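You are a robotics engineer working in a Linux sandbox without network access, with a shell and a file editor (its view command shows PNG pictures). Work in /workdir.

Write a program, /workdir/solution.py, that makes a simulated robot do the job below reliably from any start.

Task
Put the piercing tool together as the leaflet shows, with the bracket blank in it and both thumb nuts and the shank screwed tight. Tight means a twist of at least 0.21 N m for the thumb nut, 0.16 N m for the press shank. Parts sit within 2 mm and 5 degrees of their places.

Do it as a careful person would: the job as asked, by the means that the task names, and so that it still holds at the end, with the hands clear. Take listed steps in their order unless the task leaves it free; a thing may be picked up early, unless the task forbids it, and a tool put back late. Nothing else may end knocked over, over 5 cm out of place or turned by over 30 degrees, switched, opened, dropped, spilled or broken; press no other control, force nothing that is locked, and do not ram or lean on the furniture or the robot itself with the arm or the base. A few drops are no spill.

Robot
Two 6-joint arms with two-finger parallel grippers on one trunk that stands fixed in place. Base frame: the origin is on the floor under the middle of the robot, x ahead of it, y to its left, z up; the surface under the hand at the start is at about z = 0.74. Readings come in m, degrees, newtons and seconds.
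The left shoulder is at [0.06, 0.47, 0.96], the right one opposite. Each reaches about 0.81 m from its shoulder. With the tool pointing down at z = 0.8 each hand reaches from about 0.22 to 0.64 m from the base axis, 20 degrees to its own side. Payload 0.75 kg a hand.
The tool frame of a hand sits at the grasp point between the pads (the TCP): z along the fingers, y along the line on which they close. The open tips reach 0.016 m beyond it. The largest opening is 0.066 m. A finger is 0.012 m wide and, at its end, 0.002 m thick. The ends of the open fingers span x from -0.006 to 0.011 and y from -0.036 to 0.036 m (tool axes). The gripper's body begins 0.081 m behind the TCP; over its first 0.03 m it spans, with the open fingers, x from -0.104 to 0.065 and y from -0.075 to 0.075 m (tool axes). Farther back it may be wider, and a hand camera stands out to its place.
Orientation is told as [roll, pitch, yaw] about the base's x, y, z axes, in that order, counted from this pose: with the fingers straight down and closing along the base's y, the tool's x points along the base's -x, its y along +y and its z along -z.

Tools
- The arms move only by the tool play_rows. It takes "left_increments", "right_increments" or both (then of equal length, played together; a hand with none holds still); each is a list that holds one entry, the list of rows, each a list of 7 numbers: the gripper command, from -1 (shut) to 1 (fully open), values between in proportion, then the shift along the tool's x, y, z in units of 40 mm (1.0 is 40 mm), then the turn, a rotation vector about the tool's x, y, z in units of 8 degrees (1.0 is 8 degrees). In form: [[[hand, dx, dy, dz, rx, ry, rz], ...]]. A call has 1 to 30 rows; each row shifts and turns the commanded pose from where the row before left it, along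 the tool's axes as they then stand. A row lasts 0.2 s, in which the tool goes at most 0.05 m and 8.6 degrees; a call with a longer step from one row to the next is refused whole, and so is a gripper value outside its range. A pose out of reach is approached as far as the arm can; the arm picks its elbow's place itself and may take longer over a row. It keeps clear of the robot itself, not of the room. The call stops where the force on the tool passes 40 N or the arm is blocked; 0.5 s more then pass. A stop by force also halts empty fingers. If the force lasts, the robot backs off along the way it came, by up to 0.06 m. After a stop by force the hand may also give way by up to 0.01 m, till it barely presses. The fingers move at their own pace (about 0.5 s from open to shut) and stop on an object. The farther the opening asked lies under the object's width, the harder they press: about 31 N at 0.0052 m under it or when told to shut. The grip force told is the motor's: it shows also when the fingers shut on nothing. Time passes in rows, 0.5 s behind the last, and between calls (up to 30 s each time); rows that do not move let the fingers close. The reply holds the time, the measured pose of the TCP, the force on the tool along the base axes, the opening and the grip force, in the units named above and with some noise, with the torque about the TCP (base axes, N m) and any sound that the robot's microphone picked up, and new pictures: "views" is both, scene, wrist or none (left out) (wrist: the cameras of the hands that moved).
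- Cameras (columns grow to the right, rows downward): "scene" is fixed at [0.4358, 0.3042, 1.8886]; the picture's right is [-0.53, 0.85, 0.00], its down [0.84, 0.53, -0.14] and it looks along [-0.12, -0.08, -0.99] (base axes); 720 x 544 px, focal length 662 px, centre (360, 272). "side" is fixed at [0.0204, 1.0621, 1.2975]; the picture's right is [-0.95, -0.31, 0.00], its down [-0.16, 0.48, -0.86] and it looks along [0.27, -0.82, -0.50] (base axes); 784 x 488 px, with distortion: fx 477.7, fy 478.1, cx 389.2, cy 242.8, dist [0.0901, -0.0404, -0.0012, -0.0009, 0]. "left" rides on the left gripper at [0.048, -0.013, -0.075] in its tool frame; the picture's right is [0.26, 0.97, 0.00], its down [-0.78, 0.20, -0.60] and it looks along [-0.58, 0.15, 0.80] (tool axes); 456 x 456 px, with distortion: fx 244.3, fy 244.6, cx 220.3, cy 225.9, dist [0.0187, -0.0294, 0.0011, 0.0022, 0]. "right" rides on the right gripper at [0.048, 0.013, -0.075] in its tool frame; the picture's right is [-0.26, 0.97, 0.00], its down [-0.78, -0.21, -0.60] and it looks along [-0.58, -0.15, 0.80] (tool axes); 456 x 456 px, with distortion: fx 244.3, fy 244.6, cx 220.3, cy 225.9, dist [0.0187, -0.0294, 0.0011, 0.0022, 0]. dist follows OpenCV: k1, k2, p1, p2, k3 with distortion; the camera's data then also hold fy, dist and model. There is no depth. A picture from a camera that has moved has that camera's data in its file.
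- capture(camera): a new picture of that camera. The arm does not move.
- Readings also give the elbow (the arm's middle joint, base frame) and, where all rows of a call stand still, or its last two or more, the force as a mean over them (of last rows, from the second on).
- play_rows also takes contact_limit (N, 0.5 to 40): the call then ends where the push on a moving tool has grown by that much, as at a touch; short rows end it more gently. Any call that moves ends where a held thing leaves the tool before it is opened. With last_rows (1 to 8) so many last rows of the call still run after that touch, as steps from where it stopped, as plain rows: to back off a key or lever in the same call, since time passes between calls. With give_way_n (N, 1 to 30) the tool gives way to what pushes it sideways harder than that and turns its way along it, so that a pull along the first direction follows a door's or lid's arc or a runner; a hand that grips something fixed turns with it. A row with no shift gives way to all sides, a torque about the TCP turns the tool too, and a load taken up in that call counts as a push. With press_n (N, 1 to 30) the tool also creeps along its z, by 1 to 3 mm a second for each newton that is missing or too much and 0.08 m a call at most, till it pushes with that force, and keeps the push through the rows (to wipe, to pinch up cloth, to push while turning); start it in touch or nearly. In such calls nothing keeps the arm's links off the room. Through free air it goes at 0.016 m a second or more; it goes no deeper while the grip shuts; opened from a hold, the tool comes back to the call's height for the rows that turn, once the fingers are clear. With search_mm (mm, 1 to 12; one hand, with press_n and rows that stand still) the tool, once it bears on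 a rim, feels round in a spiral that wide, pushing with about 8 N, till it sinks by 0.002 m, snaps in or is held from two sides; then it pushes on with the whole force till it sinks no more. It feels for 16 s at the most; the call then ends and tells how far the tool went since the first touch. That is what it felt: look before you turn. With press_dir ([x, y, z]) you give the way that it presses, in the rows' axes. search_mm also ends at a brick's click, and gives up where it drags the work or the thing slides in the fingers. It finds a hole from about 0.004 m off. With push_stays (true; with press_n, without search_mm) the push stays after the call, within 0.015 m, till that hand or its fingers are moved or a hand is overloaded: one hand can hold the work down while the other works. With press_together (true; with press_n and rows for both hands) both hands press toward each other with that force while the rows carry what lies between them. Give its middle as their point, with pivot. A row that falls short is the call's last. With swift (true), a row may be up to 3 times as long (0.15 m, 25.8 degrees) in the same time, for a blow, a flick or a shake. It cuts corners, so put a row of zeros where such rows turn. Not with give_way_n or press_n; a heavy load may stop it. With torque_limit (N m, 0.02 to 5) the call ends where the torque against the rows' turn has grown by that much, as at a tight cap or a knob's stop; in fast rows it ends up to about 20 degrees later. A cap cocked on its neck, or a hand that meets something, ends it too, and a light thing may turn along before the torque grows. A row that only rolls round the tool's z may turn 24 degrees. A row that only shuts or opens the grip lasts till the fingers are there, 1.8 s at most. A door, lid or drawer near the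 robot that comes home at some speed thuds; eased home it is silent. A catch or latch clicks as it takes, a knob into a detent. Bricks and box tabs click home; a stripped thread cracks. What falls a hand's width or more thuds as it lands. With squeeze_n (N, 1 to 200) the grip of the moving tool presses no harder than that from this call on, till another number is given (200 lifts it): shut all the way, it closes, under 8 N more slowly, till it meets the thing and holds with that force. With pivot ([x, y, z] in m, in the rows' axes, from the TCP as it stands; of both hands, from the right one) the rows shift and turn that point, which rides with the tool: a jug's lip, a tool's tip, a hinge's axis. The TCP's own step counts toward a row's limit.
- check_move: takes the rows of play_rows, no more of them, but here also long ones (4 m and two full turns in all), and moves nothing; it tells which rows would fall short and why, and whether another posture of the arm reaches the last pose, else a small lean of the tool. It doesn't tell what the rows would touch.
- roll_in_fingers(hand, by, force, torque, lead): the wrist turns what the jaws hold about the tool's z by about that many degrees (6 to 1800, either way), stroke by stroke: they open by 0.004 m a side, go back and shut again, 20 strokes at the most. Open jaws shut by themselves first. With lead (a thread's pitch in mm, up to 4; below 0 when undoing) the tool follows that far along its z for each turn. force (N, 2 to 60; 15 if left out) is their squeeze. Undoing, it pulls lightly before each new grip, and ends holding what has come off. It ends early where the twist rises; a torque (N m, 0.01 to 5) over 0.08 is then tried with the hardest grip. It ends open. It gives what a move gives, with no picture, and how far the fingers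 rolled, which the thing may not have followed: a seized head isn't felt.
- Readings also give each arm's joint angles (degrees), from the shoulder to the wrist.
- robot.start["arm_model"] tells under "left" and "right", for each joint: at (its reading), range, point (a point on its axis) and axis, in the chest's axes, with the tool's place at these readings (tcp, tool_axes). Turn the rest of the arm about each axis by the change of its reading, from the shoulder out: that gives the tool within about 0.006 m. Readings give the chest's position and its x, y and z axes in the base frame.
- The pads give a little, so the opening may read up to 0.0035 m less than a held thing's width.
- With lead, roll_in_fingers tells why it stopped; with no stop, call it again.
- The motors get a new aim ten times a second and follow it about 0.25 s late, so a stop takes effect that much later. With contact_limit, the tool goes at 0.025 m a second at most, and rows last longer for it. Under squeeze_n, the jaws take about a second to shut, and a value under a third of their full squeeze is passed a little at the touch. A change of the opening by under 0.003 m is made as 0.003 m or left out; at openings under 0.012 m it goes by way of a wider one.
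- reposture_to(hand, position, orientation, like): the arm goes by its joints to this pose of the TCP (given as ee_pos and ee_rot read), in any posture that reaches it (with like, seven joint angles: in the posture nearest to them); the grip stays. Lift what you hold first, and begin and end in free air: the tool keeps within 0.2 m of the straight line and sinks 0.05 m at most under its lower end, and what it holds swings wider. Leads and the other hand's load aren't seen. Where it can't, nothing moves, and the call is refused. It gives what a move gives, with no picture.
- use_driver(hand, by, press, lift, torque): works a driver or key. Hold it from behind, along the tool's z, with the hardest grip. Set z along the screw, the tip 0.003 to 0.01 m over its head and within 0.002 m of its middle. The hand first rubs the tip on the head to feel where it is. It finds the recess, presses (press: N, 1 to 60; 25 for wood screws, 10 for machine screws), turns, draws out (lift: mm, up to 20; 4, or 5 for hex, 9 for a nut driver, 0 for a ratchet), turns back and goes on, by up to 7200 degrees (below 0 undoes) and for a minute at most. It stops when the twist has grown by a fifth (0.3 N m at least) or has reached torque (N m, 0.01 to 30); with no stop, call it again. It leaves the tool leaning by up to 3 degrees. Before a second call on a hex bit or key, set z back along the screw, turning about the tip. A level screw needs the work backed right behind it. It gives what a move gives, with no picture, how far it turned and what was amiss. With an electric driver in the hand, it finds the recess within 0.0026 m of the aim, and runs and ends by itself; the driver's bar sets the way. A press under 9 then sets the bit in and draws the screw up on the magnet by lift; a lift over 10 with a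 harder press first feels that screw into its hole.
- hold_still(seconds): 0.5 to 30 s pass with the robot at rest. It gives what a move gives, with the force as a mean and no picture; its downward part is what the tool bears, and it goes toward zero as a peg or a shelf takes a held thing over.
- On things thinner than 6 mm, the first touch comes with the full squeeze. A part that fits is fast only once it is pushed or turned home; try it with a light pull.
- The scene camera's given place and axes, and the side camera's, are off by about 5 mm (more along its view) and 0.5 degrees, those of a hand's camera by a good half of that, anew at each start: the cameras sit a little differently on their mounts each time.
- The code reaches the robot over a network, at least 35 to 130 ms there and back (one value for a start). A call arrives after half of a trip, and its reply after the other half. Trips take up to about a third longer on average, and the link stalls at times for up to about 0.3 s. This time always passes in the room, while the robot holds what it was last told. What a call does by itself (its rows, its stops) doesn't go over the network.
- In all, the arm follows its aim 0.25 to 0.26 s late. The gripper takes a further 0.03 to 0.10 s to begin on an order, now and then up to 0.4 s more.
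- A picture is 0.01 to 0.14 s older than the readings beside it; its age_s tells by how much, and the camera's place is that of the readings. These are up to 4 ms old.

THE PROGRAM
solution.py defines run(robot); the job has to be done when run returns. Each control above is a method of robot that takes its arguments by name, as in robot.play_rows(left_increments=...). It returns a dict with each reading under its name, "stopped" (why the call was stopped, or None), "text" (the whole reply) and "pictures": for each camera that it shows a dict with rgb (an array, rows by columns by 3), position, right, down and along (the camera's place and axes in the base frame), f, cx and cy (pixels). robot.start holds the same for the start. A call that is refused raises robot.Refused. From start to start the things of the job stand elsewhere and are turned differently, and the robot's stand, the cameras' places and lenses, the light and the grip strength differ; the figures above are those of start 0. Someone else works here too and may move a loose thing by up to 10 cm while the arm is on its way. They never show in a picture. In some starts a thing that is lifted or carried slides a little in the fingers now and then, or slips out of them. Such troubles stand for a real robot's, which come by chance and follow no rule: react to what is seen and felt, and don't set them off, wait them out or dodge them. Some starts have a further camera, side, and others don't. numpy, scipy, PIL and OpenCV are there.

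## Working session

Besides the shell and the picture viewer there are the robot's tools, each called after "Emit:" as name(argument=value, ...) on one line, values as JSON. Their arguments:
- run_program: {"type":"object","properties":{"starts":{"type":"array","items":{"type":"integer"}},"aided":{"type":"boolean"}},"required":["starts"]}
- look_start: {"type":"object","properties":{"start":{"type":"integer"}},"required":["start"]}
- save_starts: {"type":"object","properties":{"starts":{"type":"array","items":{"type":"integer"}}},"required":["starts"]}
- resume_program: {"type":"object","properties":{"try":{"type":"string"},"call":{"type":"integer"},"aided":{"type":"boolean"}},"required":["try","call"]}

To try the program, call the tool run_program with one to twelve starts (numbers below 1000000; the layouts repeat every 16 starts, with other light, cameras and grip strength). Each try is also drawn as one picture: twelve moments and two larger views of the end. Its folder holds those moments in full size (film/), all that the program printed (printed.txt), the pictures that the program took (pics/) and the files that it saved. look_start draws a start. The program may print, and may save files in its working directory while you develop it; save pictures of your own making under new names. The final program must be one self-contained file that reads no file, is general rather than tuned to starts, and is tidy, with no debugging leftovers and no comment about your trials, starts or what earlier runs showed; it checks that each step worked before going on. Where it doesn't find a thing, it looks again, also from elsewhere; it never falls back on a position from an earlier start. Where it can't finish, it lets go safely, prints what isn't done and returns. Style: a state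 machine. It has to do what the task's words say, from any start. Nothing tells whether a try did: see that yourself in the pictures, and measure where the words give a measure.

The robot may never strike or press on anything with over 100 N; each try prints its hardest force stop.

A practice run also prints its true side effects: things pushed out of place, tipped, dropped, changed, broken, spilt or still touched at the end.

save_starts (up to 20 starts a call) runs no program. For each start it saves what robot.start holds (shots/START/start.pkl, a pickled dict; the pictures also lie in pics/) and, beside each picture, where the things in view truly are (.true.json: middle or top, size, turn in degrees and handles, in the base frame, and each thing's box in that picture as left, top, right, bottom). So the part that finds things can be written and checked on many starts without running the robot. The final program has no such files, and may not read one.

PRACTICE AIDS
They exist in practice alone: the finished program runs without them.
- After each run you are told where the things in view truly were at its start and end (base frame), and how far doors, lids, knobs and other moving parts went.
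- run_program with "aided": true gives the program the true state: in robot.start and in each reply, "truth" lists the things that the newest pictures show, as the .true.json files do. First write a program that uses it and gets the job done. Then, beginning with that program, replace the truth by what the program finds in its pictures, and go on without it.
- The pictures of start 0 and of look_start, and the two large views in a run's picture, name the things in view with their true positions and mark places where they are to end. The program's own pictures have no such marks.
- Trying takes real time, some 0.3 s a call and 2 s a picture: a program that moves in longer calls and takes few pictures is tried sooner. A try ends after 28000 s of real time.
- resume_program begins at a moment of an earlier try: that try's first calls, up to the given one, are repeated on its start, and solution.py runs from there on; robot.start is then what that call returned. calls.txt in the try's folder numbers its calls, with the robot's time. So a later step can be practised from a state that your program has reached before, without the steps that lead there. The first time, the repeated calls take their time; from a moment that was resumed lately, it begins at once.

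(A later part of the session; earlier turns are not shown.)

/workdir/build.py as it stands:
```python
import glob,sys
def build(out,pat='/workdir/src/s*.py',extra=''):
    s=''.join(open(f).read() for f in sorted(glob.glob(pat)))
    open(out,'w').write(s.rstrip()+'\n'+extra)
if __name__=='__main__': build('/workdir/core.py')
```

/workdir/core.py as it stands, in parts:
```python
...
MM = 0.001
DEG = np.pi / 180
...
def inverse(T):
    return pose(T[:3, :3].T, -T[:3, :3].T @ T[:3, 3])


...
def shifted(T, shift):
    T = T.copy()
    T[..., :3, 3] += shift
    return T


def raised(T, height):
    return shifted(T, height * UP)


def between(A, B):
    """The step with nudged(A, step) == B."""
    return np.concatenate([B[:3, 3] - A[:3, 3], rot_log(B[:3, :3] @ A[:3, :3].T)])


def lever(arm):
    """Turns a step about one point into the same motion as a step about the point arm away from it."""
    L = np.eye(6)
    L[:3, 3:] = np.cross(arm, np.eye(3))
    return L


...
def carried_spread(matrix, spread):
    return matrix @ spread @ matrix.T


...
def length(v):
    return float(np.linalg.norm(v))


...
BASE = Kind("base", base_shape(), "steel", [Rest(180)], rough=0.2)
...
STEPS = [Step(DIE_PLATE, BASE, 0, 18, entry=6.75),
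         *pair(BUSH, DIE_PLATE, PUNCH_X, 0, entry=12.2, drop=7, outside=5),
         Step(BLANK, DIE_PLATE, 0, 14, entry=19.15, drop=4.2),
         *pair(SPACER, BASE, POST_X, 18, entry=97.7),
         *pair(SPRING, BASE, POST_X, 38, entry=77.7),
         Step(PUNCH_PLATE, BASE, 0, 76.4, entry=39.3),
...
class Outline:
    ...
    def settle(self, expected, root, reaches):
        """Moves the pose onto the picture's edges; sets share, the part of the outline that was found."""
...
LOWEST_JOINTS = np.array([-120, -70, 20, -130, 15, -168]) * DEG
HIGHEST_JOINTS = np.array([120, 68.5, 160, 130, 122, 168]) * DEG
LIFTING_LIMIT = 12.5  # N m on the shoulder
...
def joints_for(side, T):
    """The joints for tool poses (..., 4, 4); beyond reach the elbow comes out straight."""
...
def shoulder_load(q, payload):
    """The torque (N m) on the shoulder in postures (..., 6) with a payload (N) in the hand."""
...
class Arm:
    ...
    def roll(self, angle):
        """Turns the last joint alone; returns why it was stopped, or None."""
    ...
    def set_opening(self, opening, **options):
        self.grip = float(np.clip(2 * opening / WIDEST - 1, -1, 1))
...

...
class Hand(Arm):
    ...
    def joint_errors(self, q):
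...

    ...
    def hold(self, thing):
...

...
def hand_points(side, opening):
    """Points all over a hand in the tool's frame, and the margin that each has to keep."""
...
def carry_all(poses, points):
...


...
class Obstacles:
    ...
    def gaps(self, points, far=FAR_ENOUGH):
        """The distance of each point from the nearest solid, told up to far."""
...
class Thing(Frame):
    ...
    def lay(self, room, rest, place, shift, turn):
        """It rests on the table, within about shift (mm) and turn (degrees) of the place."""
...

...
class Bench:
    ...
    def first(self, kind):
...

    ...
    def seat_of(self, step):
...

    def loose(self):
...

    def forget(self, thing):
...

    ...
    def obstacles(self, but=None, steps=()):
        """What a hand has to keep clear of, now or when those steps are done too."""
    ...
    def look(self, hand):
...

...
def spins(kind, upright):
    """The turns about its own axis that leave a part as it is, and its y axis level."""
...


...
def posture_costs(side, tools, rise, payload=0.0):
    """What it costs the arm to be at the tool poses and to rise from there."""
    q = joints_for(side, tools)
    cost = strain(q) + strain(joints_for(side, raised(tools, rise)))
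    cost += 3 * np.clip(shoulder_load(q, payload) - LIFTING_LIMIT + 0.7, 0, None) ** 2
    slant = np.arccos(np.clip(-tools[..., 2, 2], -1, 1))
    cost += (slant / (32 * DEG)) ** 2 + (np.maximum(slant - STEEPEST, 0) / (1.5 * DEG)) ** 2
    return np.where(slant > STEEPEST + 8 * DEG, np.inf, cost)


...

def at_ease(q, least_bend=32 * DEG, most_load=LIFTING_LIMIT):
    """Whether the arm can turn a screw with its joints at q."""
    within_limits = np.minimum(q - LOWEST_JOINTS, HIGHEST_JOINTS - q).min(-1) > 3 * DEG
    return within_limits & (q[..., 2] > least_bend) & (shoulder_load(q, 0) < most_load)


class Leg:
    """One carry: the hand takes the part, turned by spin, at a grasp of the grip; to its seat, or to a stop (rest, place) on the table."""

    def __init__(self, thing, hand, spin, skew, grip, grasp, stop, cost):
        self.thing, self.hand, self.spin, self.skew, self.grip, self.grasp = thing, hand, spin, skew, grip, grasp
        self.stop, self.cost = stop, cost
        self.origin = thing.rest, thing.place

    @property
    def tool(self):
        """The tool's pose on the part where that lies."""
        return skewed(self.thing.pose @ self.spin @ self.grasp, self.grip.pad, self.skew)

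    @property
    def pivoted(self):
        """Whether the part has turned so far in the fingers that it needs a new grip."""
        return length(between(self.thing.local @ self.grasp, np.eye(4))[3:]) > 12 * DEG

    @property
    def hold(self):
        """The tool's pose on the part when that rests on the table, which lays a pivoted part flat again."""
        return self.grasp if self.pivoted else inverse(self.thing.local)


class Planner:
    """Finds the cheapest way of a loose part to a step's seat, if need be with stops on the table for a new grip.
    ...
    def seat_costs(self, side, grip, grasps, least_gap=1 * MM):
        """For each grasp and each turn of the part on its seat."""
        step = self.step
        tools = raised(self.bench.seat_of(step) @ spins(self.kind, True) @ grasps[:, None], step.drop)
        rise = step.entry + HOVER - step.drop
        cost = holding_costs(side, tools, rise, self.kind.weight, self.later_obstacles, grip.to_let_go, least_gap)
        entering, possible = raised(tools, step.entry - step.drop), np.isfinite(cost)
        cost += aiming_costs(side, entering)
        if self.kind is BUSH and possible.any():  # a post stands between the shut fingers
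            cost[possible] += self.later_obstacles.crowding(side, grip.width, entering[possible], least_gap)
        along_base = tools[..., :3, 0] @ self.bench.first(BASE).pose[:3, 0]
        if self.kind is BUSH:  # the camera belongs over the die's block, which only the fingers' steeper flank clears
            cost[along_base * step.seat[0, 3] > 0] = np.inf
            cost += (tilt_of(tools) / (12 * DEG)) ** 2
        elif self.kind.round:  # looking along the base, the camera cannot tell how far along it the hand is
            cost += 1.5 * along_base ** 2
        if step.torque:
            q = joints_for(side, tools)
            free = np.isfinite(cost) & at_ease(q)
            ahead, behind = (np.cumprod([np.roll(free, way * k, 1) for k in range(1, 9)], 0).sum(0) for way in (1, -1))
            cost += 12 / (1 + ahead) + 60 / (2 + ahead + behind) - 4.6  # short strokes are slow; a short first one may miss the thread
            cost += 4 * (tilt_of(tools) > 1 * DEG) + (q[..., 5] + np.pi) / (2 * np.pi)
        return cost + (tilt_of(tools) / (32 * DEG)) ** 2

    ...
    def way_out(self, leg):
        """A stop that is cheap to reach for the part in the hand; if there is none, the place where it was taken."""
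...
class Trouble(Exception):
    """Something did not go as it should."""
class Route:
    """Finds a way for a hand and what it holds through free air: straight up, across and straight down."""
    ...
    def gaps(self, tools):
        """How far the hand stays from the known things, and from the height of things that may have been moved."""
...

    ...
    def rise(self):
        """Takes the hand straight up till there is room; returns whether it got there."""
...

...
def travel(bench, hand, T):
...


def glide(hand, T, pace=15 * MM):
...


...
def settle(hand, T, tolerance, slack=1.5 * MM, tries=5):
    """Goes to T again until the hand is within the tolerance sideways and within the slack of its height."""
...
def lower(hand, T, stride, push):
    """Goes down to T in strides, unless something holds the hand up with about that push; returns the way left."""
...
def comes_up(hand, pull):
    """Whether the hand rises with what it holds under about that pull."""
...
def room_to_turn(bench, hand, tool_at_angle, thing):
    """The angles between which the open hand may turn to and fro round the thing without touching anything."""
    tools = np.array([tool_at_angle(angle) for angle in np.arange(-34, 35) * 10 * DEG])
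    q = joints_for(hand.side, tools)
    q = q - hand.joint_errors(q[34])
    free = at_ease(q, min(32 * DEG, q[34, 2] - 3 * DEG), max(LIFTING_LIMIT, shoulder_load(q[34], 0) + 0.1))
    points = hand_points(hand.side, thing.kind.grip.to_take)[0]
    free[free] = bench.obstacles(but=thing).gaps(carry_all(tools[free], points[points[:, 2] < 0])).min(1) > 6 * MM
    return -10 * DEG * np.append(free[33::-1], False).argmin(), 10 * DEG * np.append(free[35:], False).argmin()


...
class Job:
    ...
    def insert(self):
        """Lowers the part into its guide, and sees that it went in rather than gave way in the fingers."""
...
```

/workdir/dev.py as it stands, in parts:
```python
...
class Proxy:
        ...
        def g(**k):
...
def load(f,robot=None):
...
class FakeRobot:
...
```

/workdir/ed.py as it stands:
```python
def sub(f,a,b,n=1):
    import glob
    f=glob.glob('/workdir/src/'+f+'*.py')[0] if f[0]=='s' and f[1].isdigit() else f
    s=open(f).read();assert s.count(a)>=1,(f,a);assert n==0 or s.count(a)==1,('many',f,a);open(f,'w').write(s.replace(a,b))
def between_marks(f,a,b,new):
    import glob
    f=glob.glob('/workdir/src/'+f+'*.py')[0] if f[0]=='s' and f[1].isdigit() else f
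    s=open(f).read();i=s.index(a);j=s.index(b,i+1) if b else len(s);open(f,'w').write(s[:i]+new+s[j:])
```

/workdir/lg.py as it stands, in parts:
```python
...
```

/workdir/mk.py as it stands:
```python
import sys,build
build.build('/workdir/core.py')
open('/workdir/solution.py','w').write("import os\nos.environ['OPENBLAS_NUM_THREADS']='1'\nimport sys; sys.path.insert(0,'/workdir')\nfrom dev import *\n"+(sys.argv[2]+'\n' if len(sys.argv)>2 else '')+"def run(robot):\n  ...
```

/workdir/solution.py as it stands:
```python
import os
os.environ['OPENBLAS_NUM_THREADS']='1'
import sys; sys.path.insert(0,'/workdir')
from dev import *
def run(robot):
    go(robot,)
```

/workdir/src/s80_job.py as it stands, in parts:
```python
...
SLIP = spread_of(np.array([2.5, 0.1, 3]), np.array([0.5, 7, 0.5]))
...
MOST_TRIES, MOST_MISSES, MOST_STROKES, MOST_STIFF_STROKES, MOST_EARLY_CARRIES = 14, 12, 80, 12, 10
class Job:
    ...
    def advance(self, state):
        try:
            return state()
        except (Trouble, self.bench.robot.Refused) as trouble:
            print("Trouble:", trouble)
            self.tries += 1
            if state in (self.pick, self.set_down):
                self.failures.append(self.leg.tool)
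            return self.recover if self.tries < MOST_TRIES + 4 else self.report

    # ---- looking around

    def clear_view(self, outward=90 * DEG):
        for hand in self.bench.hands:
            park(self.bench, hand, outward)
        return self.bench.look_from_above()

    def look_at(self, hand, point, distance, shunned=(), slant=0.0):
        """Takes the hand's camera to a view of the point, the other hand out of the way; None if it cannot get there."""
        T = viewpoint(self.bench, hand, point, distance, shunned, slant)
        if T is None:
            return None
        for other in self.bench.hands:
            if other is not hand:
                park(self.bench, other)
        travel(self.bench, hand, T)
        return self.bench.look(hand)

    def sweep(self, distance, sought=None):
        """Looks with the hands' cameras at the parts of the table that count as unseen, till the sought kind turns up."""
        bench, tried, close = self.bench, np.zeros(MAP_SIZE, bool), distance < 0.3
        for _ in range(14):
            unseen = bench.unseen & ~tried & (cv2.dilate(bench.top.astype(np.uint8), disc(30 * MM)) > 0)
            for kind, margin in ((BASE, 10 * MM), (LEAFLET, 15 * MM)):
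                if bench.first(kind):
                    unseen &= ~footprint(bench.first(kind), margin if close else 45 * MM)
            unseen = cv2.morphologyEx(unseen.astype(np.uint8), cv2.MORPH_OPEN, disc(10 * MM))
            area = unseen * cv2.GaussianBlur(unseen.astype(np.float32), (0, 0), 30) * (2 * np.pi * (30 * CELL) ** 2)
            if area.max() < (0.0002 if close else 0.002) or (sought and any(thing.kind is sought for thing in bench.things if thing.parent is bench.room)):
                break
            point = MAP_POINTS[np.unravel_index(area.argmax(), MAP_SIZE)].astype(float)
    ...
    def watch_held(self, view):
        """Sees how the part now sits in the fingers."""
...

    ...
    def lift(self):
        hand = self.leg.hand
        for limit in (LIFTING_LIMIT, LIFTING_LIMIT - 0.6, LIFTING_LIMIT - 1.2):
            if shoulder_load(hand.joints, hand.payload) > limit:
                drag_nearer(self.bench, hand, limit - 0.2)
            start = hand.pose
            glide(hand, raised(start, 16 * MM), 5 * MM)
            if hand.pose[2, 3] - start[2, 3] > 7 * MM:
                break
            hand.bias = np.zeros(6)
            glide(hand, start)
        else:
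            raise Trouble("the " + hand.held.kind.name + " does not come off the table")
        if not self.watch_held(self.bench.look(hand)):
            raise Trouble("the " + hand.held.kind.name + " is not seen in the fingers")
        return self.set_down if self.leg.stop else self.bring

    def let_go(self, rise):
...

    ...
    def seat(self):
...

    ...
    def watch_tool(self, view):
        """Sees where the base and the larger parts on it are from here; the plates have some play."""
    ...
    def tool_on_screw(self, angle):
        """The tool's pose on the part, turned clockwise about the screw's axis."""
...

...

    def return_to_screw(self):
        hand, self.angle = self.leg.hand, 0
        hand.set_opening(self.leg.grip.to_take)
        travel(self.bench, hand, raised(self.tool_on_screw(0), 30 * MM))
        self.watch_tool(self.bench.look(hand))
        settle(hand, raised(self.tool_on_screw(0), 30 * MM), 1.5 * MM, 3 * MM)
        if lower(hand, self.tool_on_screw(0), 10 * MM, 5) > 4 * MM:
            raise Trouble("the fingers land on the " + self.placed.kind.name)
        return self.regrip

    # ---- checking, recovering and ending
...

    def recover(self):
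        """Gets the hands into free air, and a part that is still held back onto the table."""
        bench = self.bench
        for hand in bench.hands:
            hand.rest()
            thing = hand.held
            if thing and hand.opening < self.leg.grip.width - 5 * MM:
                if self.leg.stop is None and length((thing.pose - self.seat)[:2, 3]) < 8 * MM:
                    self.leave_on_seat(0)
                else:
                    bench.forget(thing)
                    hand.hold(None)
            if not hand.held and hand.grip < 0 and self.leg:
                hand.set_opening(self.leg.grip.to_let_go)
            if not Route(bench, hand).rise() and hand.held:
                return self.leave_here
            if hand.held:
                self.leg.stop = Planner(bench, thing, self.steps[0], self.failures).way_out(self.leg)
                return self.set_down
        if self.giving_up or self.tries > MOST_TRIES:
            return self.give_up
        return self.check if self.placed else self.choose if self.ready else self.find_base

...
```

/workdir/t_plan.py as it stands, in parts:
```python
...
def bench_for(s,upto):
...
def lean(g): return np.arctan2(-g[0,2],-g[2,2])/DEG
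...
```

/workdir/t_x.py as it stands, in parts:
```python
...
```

```bash
cd /workdir && cat > e1.py <<'EOF'
from ed import *
sub('s27','entry=12.2, drop=7, outside=5','entry=12.2, drop=6.5, outside=5')
between_marks('s65','def at_ease','class Leg:','''def free_to_turn(side, tools, obstacles, opening, least_bend=32 * DEG, most_load=LIFTING_LIMIT):
    """Whether the open hand may pass through each of the tool poses as it turns a screw."""
    q, points = joints_for(side, tools), hand_points(side, opening)[0]
    free = np.minimum(q - LOWEST_JOINTS, HIGHEST_JOINTS - q).min(-1) > 3 * DEG
    free &= (q[..., 2] > least_bend) & (shoulder_load(q, 0) < most_load)
    if free.any():
        free[free] = obstacles.gaps(carry_all(tools[free], points[points[:, 2] < 0]), 12 * MM).min(1) > 6 * MM
    return free


''')
sub('s65','''            q = joints_for(side, tools)
            free = np.isfinite(cost) & at_ease(q)
''','''            free = free_to_turn(side, raised(tools, 3.5 * MM - step.drop), self.later_obstacles, grip.to_take)
''')
sub('s65','(q[..., 5] + np.pi) / (2 * np.pi)','(joints_for(side, tools)[..., 5] + np.pi) / (2 * np.pi)')
between_marks('s70','''    tools = np.array([tool_at_angle(angle) for angle in np.arange(-34''','''    return -10 * DEG * np.append''','''    tools = np.array([tool_at_angle(angle) for angle in np.arange(-34, 35) * 10 * DEG])
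    q = joints_for(hand.side, tools[34])
    free = free_to_turn(hand.side, tools, bench.obstacles(but=thing), thing.kind.grip.to_take,
                        min(32 * DEG, q[2] - 3 * DEG), max(LIFTING_LIMIT, shoulder_load(q, 0) + 0.1))
''')
EOF
grep -n "^def joints_for" -A0 src/*.py; python - <<'EOF'
import sys; sys.path.insert(0,'/workdir')
from t_plan import *
# continuity of q6 and size of joint errors
for r in ('027_start17','027_start34','027_start20'):
    f=sorted(glob.glob(f'/workdir/runs/{r}/w/c*_finish.pk'))[-1];j,_,_=load(f,FakeRobot())
    for h in j.bench.hands: print(r,h.side,h.joint_errors(h.joints)/DEG)
EOF
```

```text
src/s40_kinematics.py:35:def joints_for(side, T):
027_start17 left [ 1.2 -0.4  0.3 -2.2  1.2  2.1]
027_start17 right [ 0.6 -0.3 -0.1 -0.7  0.   0.7]
027_start34 left [-1.5  0.4 -0.5  4.9  1.4  4.3]
027_start34 right [-1.   0.8 -0.9  3.6  1.9 -2.1]
027_start20 left [ 0.7  0.2 -0.8 -0.8  2.7 -1.3]
027_start20 right [ 0.4 -0.8  0.  -0.3 -0.7 -1.7]
```

```bash
cd /workdir && cat > e1.py <<'EOF'
from ed import *
sub('s27','entry=12.2, drop=7, outside=5','entry=12.2, drop=6.5, outside=5')
between_marks('s65','def at_ease','class Leg:','''def free_to_turn(side, tools, q, obstacles, opening, least_bend=32 * DEG, most_load=LIFTING_LIMIT):
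    """Whether the open hand may pass through each of the tool poses, with the joints q, as it turns a screw."""
    points = hand_points(side, opening)[0]
    free = np.minimum(q - LOWEST_JOINTS, HIGHEST_JOINTS - q).min(-1) > 3 * DEG
    free &= (q[..., 2] > least_bend) & (shoulder_load(q, 0) < most_load)
    if free.any():
        free[free] = obstacles.gaps(carry_all(tools[free], points[points[:, 2] < 0]), 12 * MM).min(1) > 6 * MM
    return free


''')
sub('s65','''            q = joints_for(side, tools)
            free = np.isfinite(cost) & at_ease(q)
''','''            q = joints_for(side, tools)
            free = free_to_turn(side, raised(tools, 3.5 * MM - step.drop), q, self.later_obstacles, grip.to_take)
''')
between_marks('s70','''    free = at_ease(q, min''','''    return -10 * DEG * np.append''','''    free = free_to_turn(hand.side, tools, q, bench.obstacles(but=thing), thing.kind.grip.to_take,
                        min(32 * DEG, q[34, 2] - 3 * DEG), max(LIFTING_LIMIT, shoulder_load(q[34], 0) + 0.1))
''')
# take back
sub('s80','''    def return_to_screw(self):
        hand, self.angle = self.leg.hand, 0
        hand.set_opening(self.leg.grip.to_take)
        travel(self.bench, hand, raised(self.tool_on_screw(0), 30 * MM))
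        self.watch_tool(self.bench.look(hand))
        settle(hand, raised(self.tool_on_screw(0), 30 * MM), 1.5 * MM, 3 * MM)
        if lower(hand, self.tool_on_screw(0), 10 * MM, 5) > 4 * MM:
            raise Trouble("the fingers land on the " + self.placed.kind.name)
        return self.regrip
''','''    def reach_round_placed(self, height, opening):
        """Brings the open fingers down round the part, which sits that high over its seat; returns the way left."""
        hand, step = self.leg.hand, self.steps[0]

        def tool(rise):
            return raised(self.seat @ self.spin, height + rise) @ self.leg.grasp

        hand.set_opening(opening)
        travel(self.bench, hand, shifted(tool(30 * MM), step.outside * self.seat[:3, 0]))
        self.watch_tool(self.bench.look(hand))
        settle(hand, tool(30 * MM if step.torque else 14 * MM), 1.5 * MM, 3 * MM)
        return lower(hand, tool(0), 10 * MM if step.torque else 5 * MM, 5)

    def return_to_screw(self):
        self.angle = 0
        if self.reach_round_placed(3.5 * MM, self.leg.grip.to_take) > 4 * MM:
            raise Trouble("the fingers land on the " + self.placed.kind.name)
        return self.regrip
''')
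between_marks('s80','''        self.tries += 1
        if off is not None and step.torque''','''    def recover''','''        self.tries += 1
        if self.tries > MOST_TRIES:
            return self.give_up
        if off is not None and step.torque and length(off[:2]) < 2.5 * MM:
            self.pulls, self.stiff_strokes = min(self.pulls, 1), min(self.stiff_strokes, 1)
            return self.return_to_screw
        if off is not None and length(off[:2]) > 15 * MM:
            return self.lose_placed
        return self.take_back

    def take_back(self):
        """Takes a part that sits wrong, or is not seen, off its seat; if the fingers find nothing there, it has fallen."""
        hand, thing, grip, step = self.leg.hand, self.placed, self.leg.grip, self.steps[0]
        height = np.clip(between(self.seat, thing.pose)[2], step.drop, step.entry)
        self.reach_round_placed(height, min(grip.to_take + 4 * MM, WIDEST))
        hand.set_opening(max(grip.width - 8 * MM, 0))
        if hand.opening < grip.width - 4.5 * MM:
            self.let_go(step.entry + HOVER)
            return self.lose_placed
        thing.put(hand, inverse(self.leg.grasp), carried_spread(lever(inverse(self.leg.grasp)[:3, 3] - grip.pad), SLIP))
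        hand.hold(thing)
        self.placed = None
        if not comes_up(hand, 4):
            return self.release
        glide(hand, raised(hand.pose, step.entry - height + HOVER), 5 * MM)
        self.watch_held(self.bench.look(hand))
        self.leg.stop = Planner(self.bench, thing, step, self.failures).way_out(self.leg)
        return self.set_down

    def lose_placed(self):
        self.bench.forget(self.placed)
        self.placed = None
        return self.choose

''')
sub('s80','''            if not Route(bench, hand).rise() and hand.held:
''','''            hand.bias = np.zeros(6)
            if not any(Route(bench, hand).rise() for _ in range(2)) and hand.held:
''')
EOF
python e1.py && python t_x.py && grep -n "def take_into_hand" -A10 src/s80_job.py | head -3; python lg.py 027_start16 102 175 'move|see' | cut -c1-150 | head -50; ls runs/027_start16/w/c1[0-2]* runs/027_start30/w/c2[45]*
```

```text
shank/(255,-132,40)
14 press l-15:c8.2 -20..120 | l-20:c8.6 -20..120 | l-10:c9.0 -10..110 | l-26:c9.4 -20..130 | l38:c9.7 -30..40 | r-20:c10.0 -10..120 | r-26:c10.6 -20..120 | l-32:c10.6 -20..130 | r38:c11.1 -20..40 | r-15:c11.2 -10..110 | r-32:c11.7 -20..130 | l-6:c12.0 -0..110 | r32:c12.0 -0..70 | r-10:c12.2 -30..70 | l-38:c12.6 -30..130 | l32:c12.7 -70..0 | r-38:c13.6 -20..130 | l26:c16.0 -0..70 | r20:c16.3 -10..50 | r26:c16.5 -10..50 | l15:c17.0 -0..50 | l20:c17.0 -10..50 => r38 c16.1 
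shank/(396,-93,-124)
2 press l-38:c15.7 -10..70 | r-38:c16.5 -10..70 | l-32:c16.9 -10..60 | r-32:c17.9 -10..70 | l-44:c18.5 -0..90 | r-44:c19.2 -20..80 | l-26:c21.9 -0..60 | r38:c22.2 -0..30 | l38:c22.6 -0..30 | r44:c23.3 -10..30 | r-26:c23.5 -0..60 | l44:c23.6 -10..30 | l50:c24.7 -10..30 | r50:c25.1 -0..40 | l32:c26.3 -0..30 | r56:c27.0 -0..40 | l56:c27.1 -0..40 | r32:c28.8 -0..30 | l-50:c29.2 -10..30 | r-50:c29.8 -10..30 | l26:c31.0 -0..10 | r26:c32.3 -0..10 => r90 c28.8 stop
215:    def take_into_hand(self):
216-        """The fingers have shut: they have centred the part and laid it square to themselves."""
217-        leg = self.leg
102 *push_home die bush R
102 *release die bush R
103 grip l 23.0 -> 22.6 0.2 
105 *check die bush R
111 *choose die bush R
113 survey113 0.4s + - 
113 plan die bush(383,323) left lean 3 cost 2.8 stop None
113 plan die bush(388,115) None
113 *pick die bush R
114 grip l 66.0 -> 65.5 0.1 
117 grip l 25.0 -> 25.7 0.2 
126 grip l 0.0 -> 14.4 32.6 
126 *lift die bush R
128 *bring die bush R
129 *line_up die bush R
147 *insert die bush R
150 *back_off die bush R
150 touch die bush 2.5
151 *line_up die bush R
169 *recover die bush R
171 *leave_here die bush R
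runs/027_start16/w/c102_push_home.pk
runs/027_start16/w/c102_release.pk
runs/027_start16/w/c105_check.pk
runs/027_start16/w/c111_choose.pk
runs/027_start16/w/c113_pick.pk
runs/027_start16/w/c126_lift.pk
runs/027_start16/w/c128_bring.pk
runs/027_start16/w/c129_line_up.pk
runs/027_start30/w/c245_push_home.pk
runs/027_start30/w/c248_release.pk
runs/027_start30/w/c251_check.pk
runs/027_start30/w/c258_choose.pk
runs/027_start30/w/c25_recover.pk
```

```bash
cd /workdir && cat > t_y.py <<'EOF'
from t_plan import *
s,i=14,14
b=bench_for(s,i);st=STEPS[i];t=[t for t in b.loose() if t.kind is st.kind][0];g=st.kind.grip
base=b.first(BASE);base.lay(b.room,base.rest,(.436,.005,-90*DEG),1,1)
p=Planner(b,t,st);side='left'
k=[k for k in range(len(g.tools)) if abs(lean(g.tools[k])-38)<1][0]
c=p.seat_costs(side,g,g.tools)[k];print(c)
T=raised(b.seat_of(st)@spins(st.kind,True)@g.tools[k],.0035);q=joints_for(side,T)
print(free_to_turn(side,T,q,p.obstacles,g.to_take)*1)
for a,l in zip(q,shoulder_load(q,0)): print(a/DEG,'%.1f'%l)
EOF
python t_y.py
```

```text
[ inf  inf  inf  inf  inf  inf  inf  inf  inf 30.1 21.8 15.2 12.7 11.7 11.9 13.1 10.6  9.9  9.7 10.4 13.   inf  inf  inf]
[0 0 0 0 0 0 0 0 0 0 1 1 1 1 1 1 1 1 1 1 1 0 0 0]
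[-57.7  73.2  11.3  24.1 126.4  41.4] 9.2
[-55.2  73.3  11.3  15.9 130.6  26.3] 9.2
[-52.6  73.4  11.3   6.2 132.9  10. ] 9.2
[-50.   73.4  11.3  -4.2 133.2  -6.8] 9.2
[-47.3  73.3  11.3 -14.1 131.2 -23.2] 9.2
[-44.9  73.2  11.3 -22.7 127.4 -38.6] 9.2
[-42.6  73.   11.3 -29.4 121.9 -52.5] 9.3
[-40.8  72.8  11.3 -34.2 115.2 -65.3] 9.3
[-39.4  72.6  11.3 -37.2 107.4 -77.3] 9.4
[-38.6  65.9  24.1 -37.8  93.9 -85. ] 9.4
[-38.7  51.9  51.7 -39.3  74.  -88.3] 8.9
[-39.7  44.1  66.6 -40.9  58.7 -96.1] 8.5
[ -41.8   38.5   77.1  -40.7   44.7 -107.1] 8.1
[ -44.8   34.7   84.2  -35.5   32.2 -124.2] 7.8
[ -48.6   32.7   87.9  -18.1   23.1 -154.2] 7.6
[-52.7  32.5  88.2  12.7  22.1 162.1] 7.6
[-56.6  34.2  85.1  33.4  30.  128.8] 7.7
[-59.8  37.6  78.8  40.3  42.1 109.8] 8.0
[-62.   42.8  69.   41.1  55.9  97.9] 8.4
[-63.2  50.1  55.1  39.6  70.9  89.6] 8.8
[-63.5  61.7  32.4  37.9  88.9  84.7] 9.3
[-62.9  72.5  11.3  37.5 105.9  79.6] 9.4
[-61.6  72.8  11.3  34.9 113.7  67.7] 9.4
[-59.8  73.   11.3  30.5 120.7  55.1] 9.3
```

```bash
cd /workdir && cat > e1.py <<'EOF'
from ed import *
sub('s65','''    """Whether the open hand may pass through each of the tool poses, with the joints q, as it turns a screw."""''','''    """Whether the open hand may pass through each of a round of tool poses, with the joints q, as it turns a screw."""''')
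sub('s65','''    free &= (q[..., 2] > least_bend) & (shoulder_load(q, 0) < most_load)
''','''    free &= (np.abs(q - np.roll(q, 1, -2)).max(-1) < np.pi) & (q[..., 2] > least_bend) & (shoulder_load(q, 0) < most_load)
''')
EOF
python e1.py && python t_x.py | cut -c1-200,440-; python mk.py "resume='/workdir/runs/027_start16/w/c105_check.pk', until=lambda j,n: len(j.steps)<=12 and n=='choose'"
```

```text
shank/(255,-132,40)
14 press l-15:c8.2 -20..120 | l-20:c8.6 -20..120 | l-10:c9.0 -10..110 | l-26:c9.4 -20..130 | r-20:c10.0 -10..120 | r-26:c10.6 -20..120 | l-32:c10.6 -20..130 | r-15:c11.2 -10..110 | r-32:c11.7 -20..130 | l20:c17.0 -10..50 => r-56 c16.6 stop
shank/(396,-93,-124)
2 press l-38:c15.7 -10..70 | r-38:c16.5 -10..70 | l-32:c16.9 -10..60 | r-32:c17.9 -10..70 | l-44:c18.5 -0..90 | r-44:c19.2 -20..80 | l-26:c21.9 -0..60 | r38:c22.2 -0..30 | l38:c22.6 -0..30 | r44:c23.3.40 => r90 c28.8 stop
```

Emit:
resume_program(try="027_start16", call=105)

```text
start 16: the program ran to its end; ended at 404 s after 131 calls; force stops 0; side effects: none; picture: runs/030_start16/film.png
truly, at the start (base frame, m): die plate middle [0.279, 0.358, 0.759], turned -97.0 degrees; bracket blank middle [0.284, 0.63, 0.75], turned 57.0 degrees; punch plate middle [0.507, 0.517, 0.745], turned 135.0 degrees; top plate middle [0.487, -0.025, 0.753], turned 98.0 degrees; die bush middle [0.469, 0.119, 0.747], turned 13.0 degrees; brass spacer middle [0.205, 0.263, 0.75], turned -64.0 degrees; die spring middle [0.226, 0.194, 0.759], turned -12.0 degrees; piercing punch middle [0.392, -0.214, 0.745], turned -134.0 degrees; die bush middle [0.378, 0.321, 0.747], turned 148.0 degrees; brass spacer middle [0.458, 0.28, 0.75], turned 44.0 degrees; die spring middle [0.215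, 0.401, 0.759], turned -71.0 degrees; piercing punch middle [0.327, -0.165, 0.745], turned 175.0 degrees; thumb nut middle [0.301, -0.044, 0.747], turned 138.0 degrees; thumb nut middle [0.294, -0.249, 0.747], turned -115.0 degrees; press shank middle [0.284, 0.074, 0.753], turned 13.0 degrees; leaflet middle [0.613, 0.202, 0.883], turned -89.0 degrees
truly, at the end (base frame, m): die plate middle [0.386, 0.154, 0.777], turned 90.0 degrees; bracket blank middle [0.284, 0.63, 0.75], turned 57.0 degrees; punch plate middle [0.507, 0.517, 0.745], turned 135.0 degrees; top plate middle [0.487, -0.025, 0.753], turned 98.0 degrees; die bush middle [0.386, 0.113, 0.765], turned -153.0 degrees; brass spacer middle [0.205, 0.263, 0.75], turned -64.0 degrees; die spring middle [0.226, 0.194, 0.759], turned -12.0 degrees; piercing punch middle [0.392, -0.214, 0.745], turned -134.0 degrees; die bush middle [0.386, 0.195, 0.765], turned -63.0 degrees; brass spacer middle [0.458, 0.28, 0.75], turned 44.0 degrees; die spring middle [0.215, 0.401, 0.759], turned -71.0 degrees; piercing punch middle [0.327, -0.165, 0.745], turned 175.0 degrees; thumb nut middle [0.301, -0.044, 0.747], turned 138.0 degrees; thumb nut middle [0.294, -0.249, 0.747], turned -115.0 degrees; press shank middle [0.284, 0.074, 0.753], turned 13.0 degrees; leaflet middle [0.613, 0.202, 0.883], turned -89.0 degrees
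end choose bracket blank calls 236 t 404 cpu 10
```

```bash
cd /workdir && python lg.py 030_start16 105 150 | cut -c1-150 | head -70; python mk.py "resume='/workdir/runs/027_start30/w/c251_check.pk', until=lambda j,n: len(j.steps)<=12 and n=='choose'"
```

```text
105 *check die bush R
106 move l 43.1 off [-0.9 2.9 -1.2 0.6 0.1 0.2] F [0.9 -0.1 1.4] 
107 see base 0.76 n1499 d0.4 [-0.3 -0.1 0.1 0. -0. -0. ]
107 see die plate 0.60 n2250 d1.3 [-0.1 0.4 0.2 -0.1 -0. 0.1]
107 see die bush False 0.42 n122 d2.2 JUMP [-1.1 -1.5 3.4 0.7 -0.4 -0. ]
108 move l 21.8 off [-0.4 1.7 0.3 0.1 -0.1 -0.4] F [1. -0.5 2. ] 
109 see base 0.87 n1983 d0.9 [-0. -0.4 0. 0. 0.2 0.1]
109 see die plate 0.59 n2365 d1.9 [-0.1 0.2 0.1 -0. -0.2 -0.2]
109 see die bush False 0.49 n115 d2.6 JUMP [-1.7 2. 6.1 -0. -9.7 -0. ]
110 move l 14.5 off [0.4 -0. -0.4 0.3 -0.2 0.5] F [-4.3 3.1 -0.1] 
111 see base 0.87 n1094 d0.9 [-0.1 -0.6 -0.1 -0.1 0. -0.1]
111 see die plate 0.78 n1098 d1.2 [0. 0.3 0.2 0. -0.1 0. ]
111 see die bush 0.57 n97 d0.8 JUMP [0.8 0.1 3.9 1.7 -4.6 0.1]
111 *take_back die bush R
112 grip l 29.0 -> 28.5 0.0 
113 move l 35.2 off [-0.4 0.5 1. -0.1 0. -0.2] F [-0.1 -0.8 1.4] 
114 see base 0.84 n1382 d0.5 [-0. -0.4 0.1 -0. 0. 0. ]
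114 see die plate 0.85 n1678 d1.5 [-0. 0. -0. 0. 0.2 -0.1]
115 move l 16.2 off [0.2 0.3 0.2 -0.3 0.1 0.3] F [-0.4 -1.5 1.6] 
116 move l 5.0 off [-0.3 0.2 -1.8 0.1 0.1 -0.1] F [-1.9 1.7 0.7] 
117 move l 3.3 off [0. 0.2 -0.8 -0. 0.1 -0.1] F [-1.2 1.6 0.8] 
118 move l 3.5 off [-0.9 0.7 -1.5 0.2 0.3 -0.4] F [-2.2 3.4 2. ] 
119 grip l 8.0 -> 14.8 24.4 
120 move l 1.8 off [0.7 -1. 0.9 -0.1 -0.1 0. ] F [-1.8 1.5 -0.5] 
121 move l 13.7 off [-1.1 0.4 -3.6 0.2 0.3 0.1] F [0.2 -0.4 -2.2] 
122 see die bush 0.78 n140 d4.4 JUMP [4.5 -0.1 -4.5 -0.5 40. 0.6]
122 *set_down die bush R
123 move l 98.9 off [1.4 -0.8 1.9 -0.2 -0.3 -0.3] F [1.2 0. 0.9] 
124 see base 0.72 n1022 d1.7 [-0.2 0.7 0.2 0.2 0.4 -0.1]
124 see die bush 0.90 n133 d2.1 JUMP [-2.3 0.3 3.4 0.2 -0.1 -0.4]
125 move l 7.9 off [-1. 0.6 -1.2 0.1 0.2 -0.2] F [-4. 3.2 1.6] 
126 move l 4.2 off [-1.3 1.1 -0.6 0.3 0.5 -0.2] F [-4.2 4. -0.1] 
127 move l 3.9 off [-0.9 0.5 0.7 0.2 0.3 -0.2] F [-5.4 3.8 2. ] 
128 move l 4.8 off [0.3 -0. 4.6 0. 0. -0.2] F [-5.5 5.7 6.9] 
129 grip l 23.0 -> 22.6 0.1 
131 move l 35.0 off [1.1 -1. 0. -0.1 -0. -0.1] F [-0.1 -0.1 -2.7] 
131 *choose die bush R
133 move l 766.1 off [0.5 -3.9 -0.5 0.4 0. 0. ] F [-0.2 3.1 0.4] 
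134 survey134 0.4s + - 
134 plan die bush(383,323) left lean 3 cost 2.5 stop None
134 plan die bush(479,130) left lean 3 cost 2.5 stop None
134 *pick die bush R
135 grip l 66.0 -> 65.9 0.1 
137 move l 756.2 off [0.6 -1.2 -1.6 0.2 0. -0.5] F [-3.9 4.3 0.7] 
138 see base 0.76 n1016 d1.9 [0.2 0.9 1. 0.4 0.2 -0.1]
138 see die bush 0.88 n192 d1.9 [-6.9 -8.7 -0.1 -0.1 0. -0. ]
138 see top plate 0.70 n362 d0.4 [0.1 0.1 0.1 -0. 0. 0.1]
139 grip l 25.0 -> 25.4 0.1 
140 move l 24.7 off [0.5 1.5 0.9 -0. 0.2 -0.2] F [1.3 -1.4 1.6] 
141 move l 10.1 off [-0.5 0.3 -0.5 0.1 0.2 -0.1] F [-2. 1.8 1.6] 
142 move l 9.6 off [-1.5 0.9 -1.7 0.3 0.4 0.2] F [-2.7 3.8 1.2] 
143 see die bush 0.83 n254 d2.2 [0. 0.4 -0.2 0.9 -0.3 -0. ]
144 move l 1.5 off [-1.1 1. 0.1 0.3 0.3 0.1] F [-1.2 1.3 -0.1] 
145 move l 1.5 off [-0.7 0.9 0.3 0.3 0.3 0.1] F [-3.3 2. -0.4] 
146 move l 1.1 off [-0. -0. -1.5 -0.1 0. 0.3] F [5.6 -4.2 -2.3] 
147 move l 1.5 off [0.1 -0.4 -1. -0.1 -0.1 0.3] F [1.4 -1.6 -1.6] 
148 grip l 0.0 -> 14.4 31.6 
148 *lift die bush R
149 move l 16.0 off [0.1 -0.1 -1. -0.1 -0. 0. ] F [-0.2 -0.5 -2.9] 
150 see die bush 0.77 n156 d0.8 [-1. 0.3 -0.2 -0.4 -1.3 -0. ]
150 *bring die bush R
```

Emit:
resume_program(try="027_start30", call=251)

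```text
start 30: the program ran to its end; ended at 653 s after 94 calls; force stops 0; side effects: none; picture: runs/031_start30/film.png
truly, at the start (base frame, m): die plate middle [0.29, 0.267, 0.759], turned -67.0 degrees; bracket blank middle [0.302, 0.414, 0.75], turned -30.0 degrees; punch plate middle [0.541, 0.346, 0.745], turned 78.0 degrees; top plate middle [0.62, -0.348, 0.753], turned 70.0 degrees; die bush middle [0.51, -0.026, 0.747], turned -164.0 degrees; brass spacer middle [0.518, 0.092, 0.75], turned -130.0 degrees; die spring middle [0.408, 0.166, 0.759], turned -165.0 degrees; piercing punch middle [0.474, -0.357, 0.745], turned -103.0 degrees; die bush middle [0.265, -0.011, 0.747], turned 38.0 degrees; brass spacer middle [0.45, 0.348, 0.75], turned -51.0 degrees; die spring middle [0.624, 0.269, 0.759], turned -129.0 degrees; piercing punch middle [0.338, -0.011, 0.745], turned 150.0 degrees; thumb nut middle [0.519, -0.138, 0.747], turned 17.0 degrees; thumb nut middle [0.321, -0.201, 0.747], turned -164.0 degrees; press shank middle [0.255, -0.132, 0.753], turned -140.0 degrees; leaflet middle [0.666, -0.015, 0.883], turned -92.0 degrees
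truly, at the end (base frame, m): die plate middle [0.436, 0.004, 0.777], turned 90.0 degrees; bracket blank middle [0.302, 0.414, 0.75], turned -30.0 degrees; punch plate middle [0.541, 0.346, 0.745], turned 78.0 degrees; top plate middle [0.62, -0.348, 0.753], turned 70.0 degrees; die bush middle [0.435, 0.046, 0.765], turned 165.0 degrees; brass spacer middle [0.518, 0.092, 0.75], turned -130.0 degrees; die spring middle [0.408, 0.166, 0.759], turned -165.0 degrees; piercing punch middle [0.474, -0.357, 0.745], turned -103.0 degrees; die bush middle [0.436, -0.037, 0.765], turned -43.0 degrees; brass spacer middle [0.45, 0.348, 0.75], turned -51.0 degrees; die spring middle [0.624, 0.269, 0.759], turned -129.0 degrees; piercing punch middle [0.338, -0.011, 0.745], turned 150.0 degrees; thumb nut middle [0.519, -0.138, 0.747], turned 17.0 degrees; thumb nut middle [0.321, -0.201, 0.747], turned -164.0 degrees; press shank middle [0.255, -0.132, 0.753], turned -140.0 degrees; leaflet middle [0.666, -0.015, 0.883], turned -92.0 degrees
end choose bracket blank calls 345 t 653 cpu 8
```

```bash
cd /workdir && df -h . | tail -1; du -sh runs; rm -rf runs/024_* runs/028_* runs/029_* runs/026_start{19,23,26,29,31}; python mk.py
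```

```text
/dev/vda        252G  5.9G   76G   8% /
4.1G	runs
```

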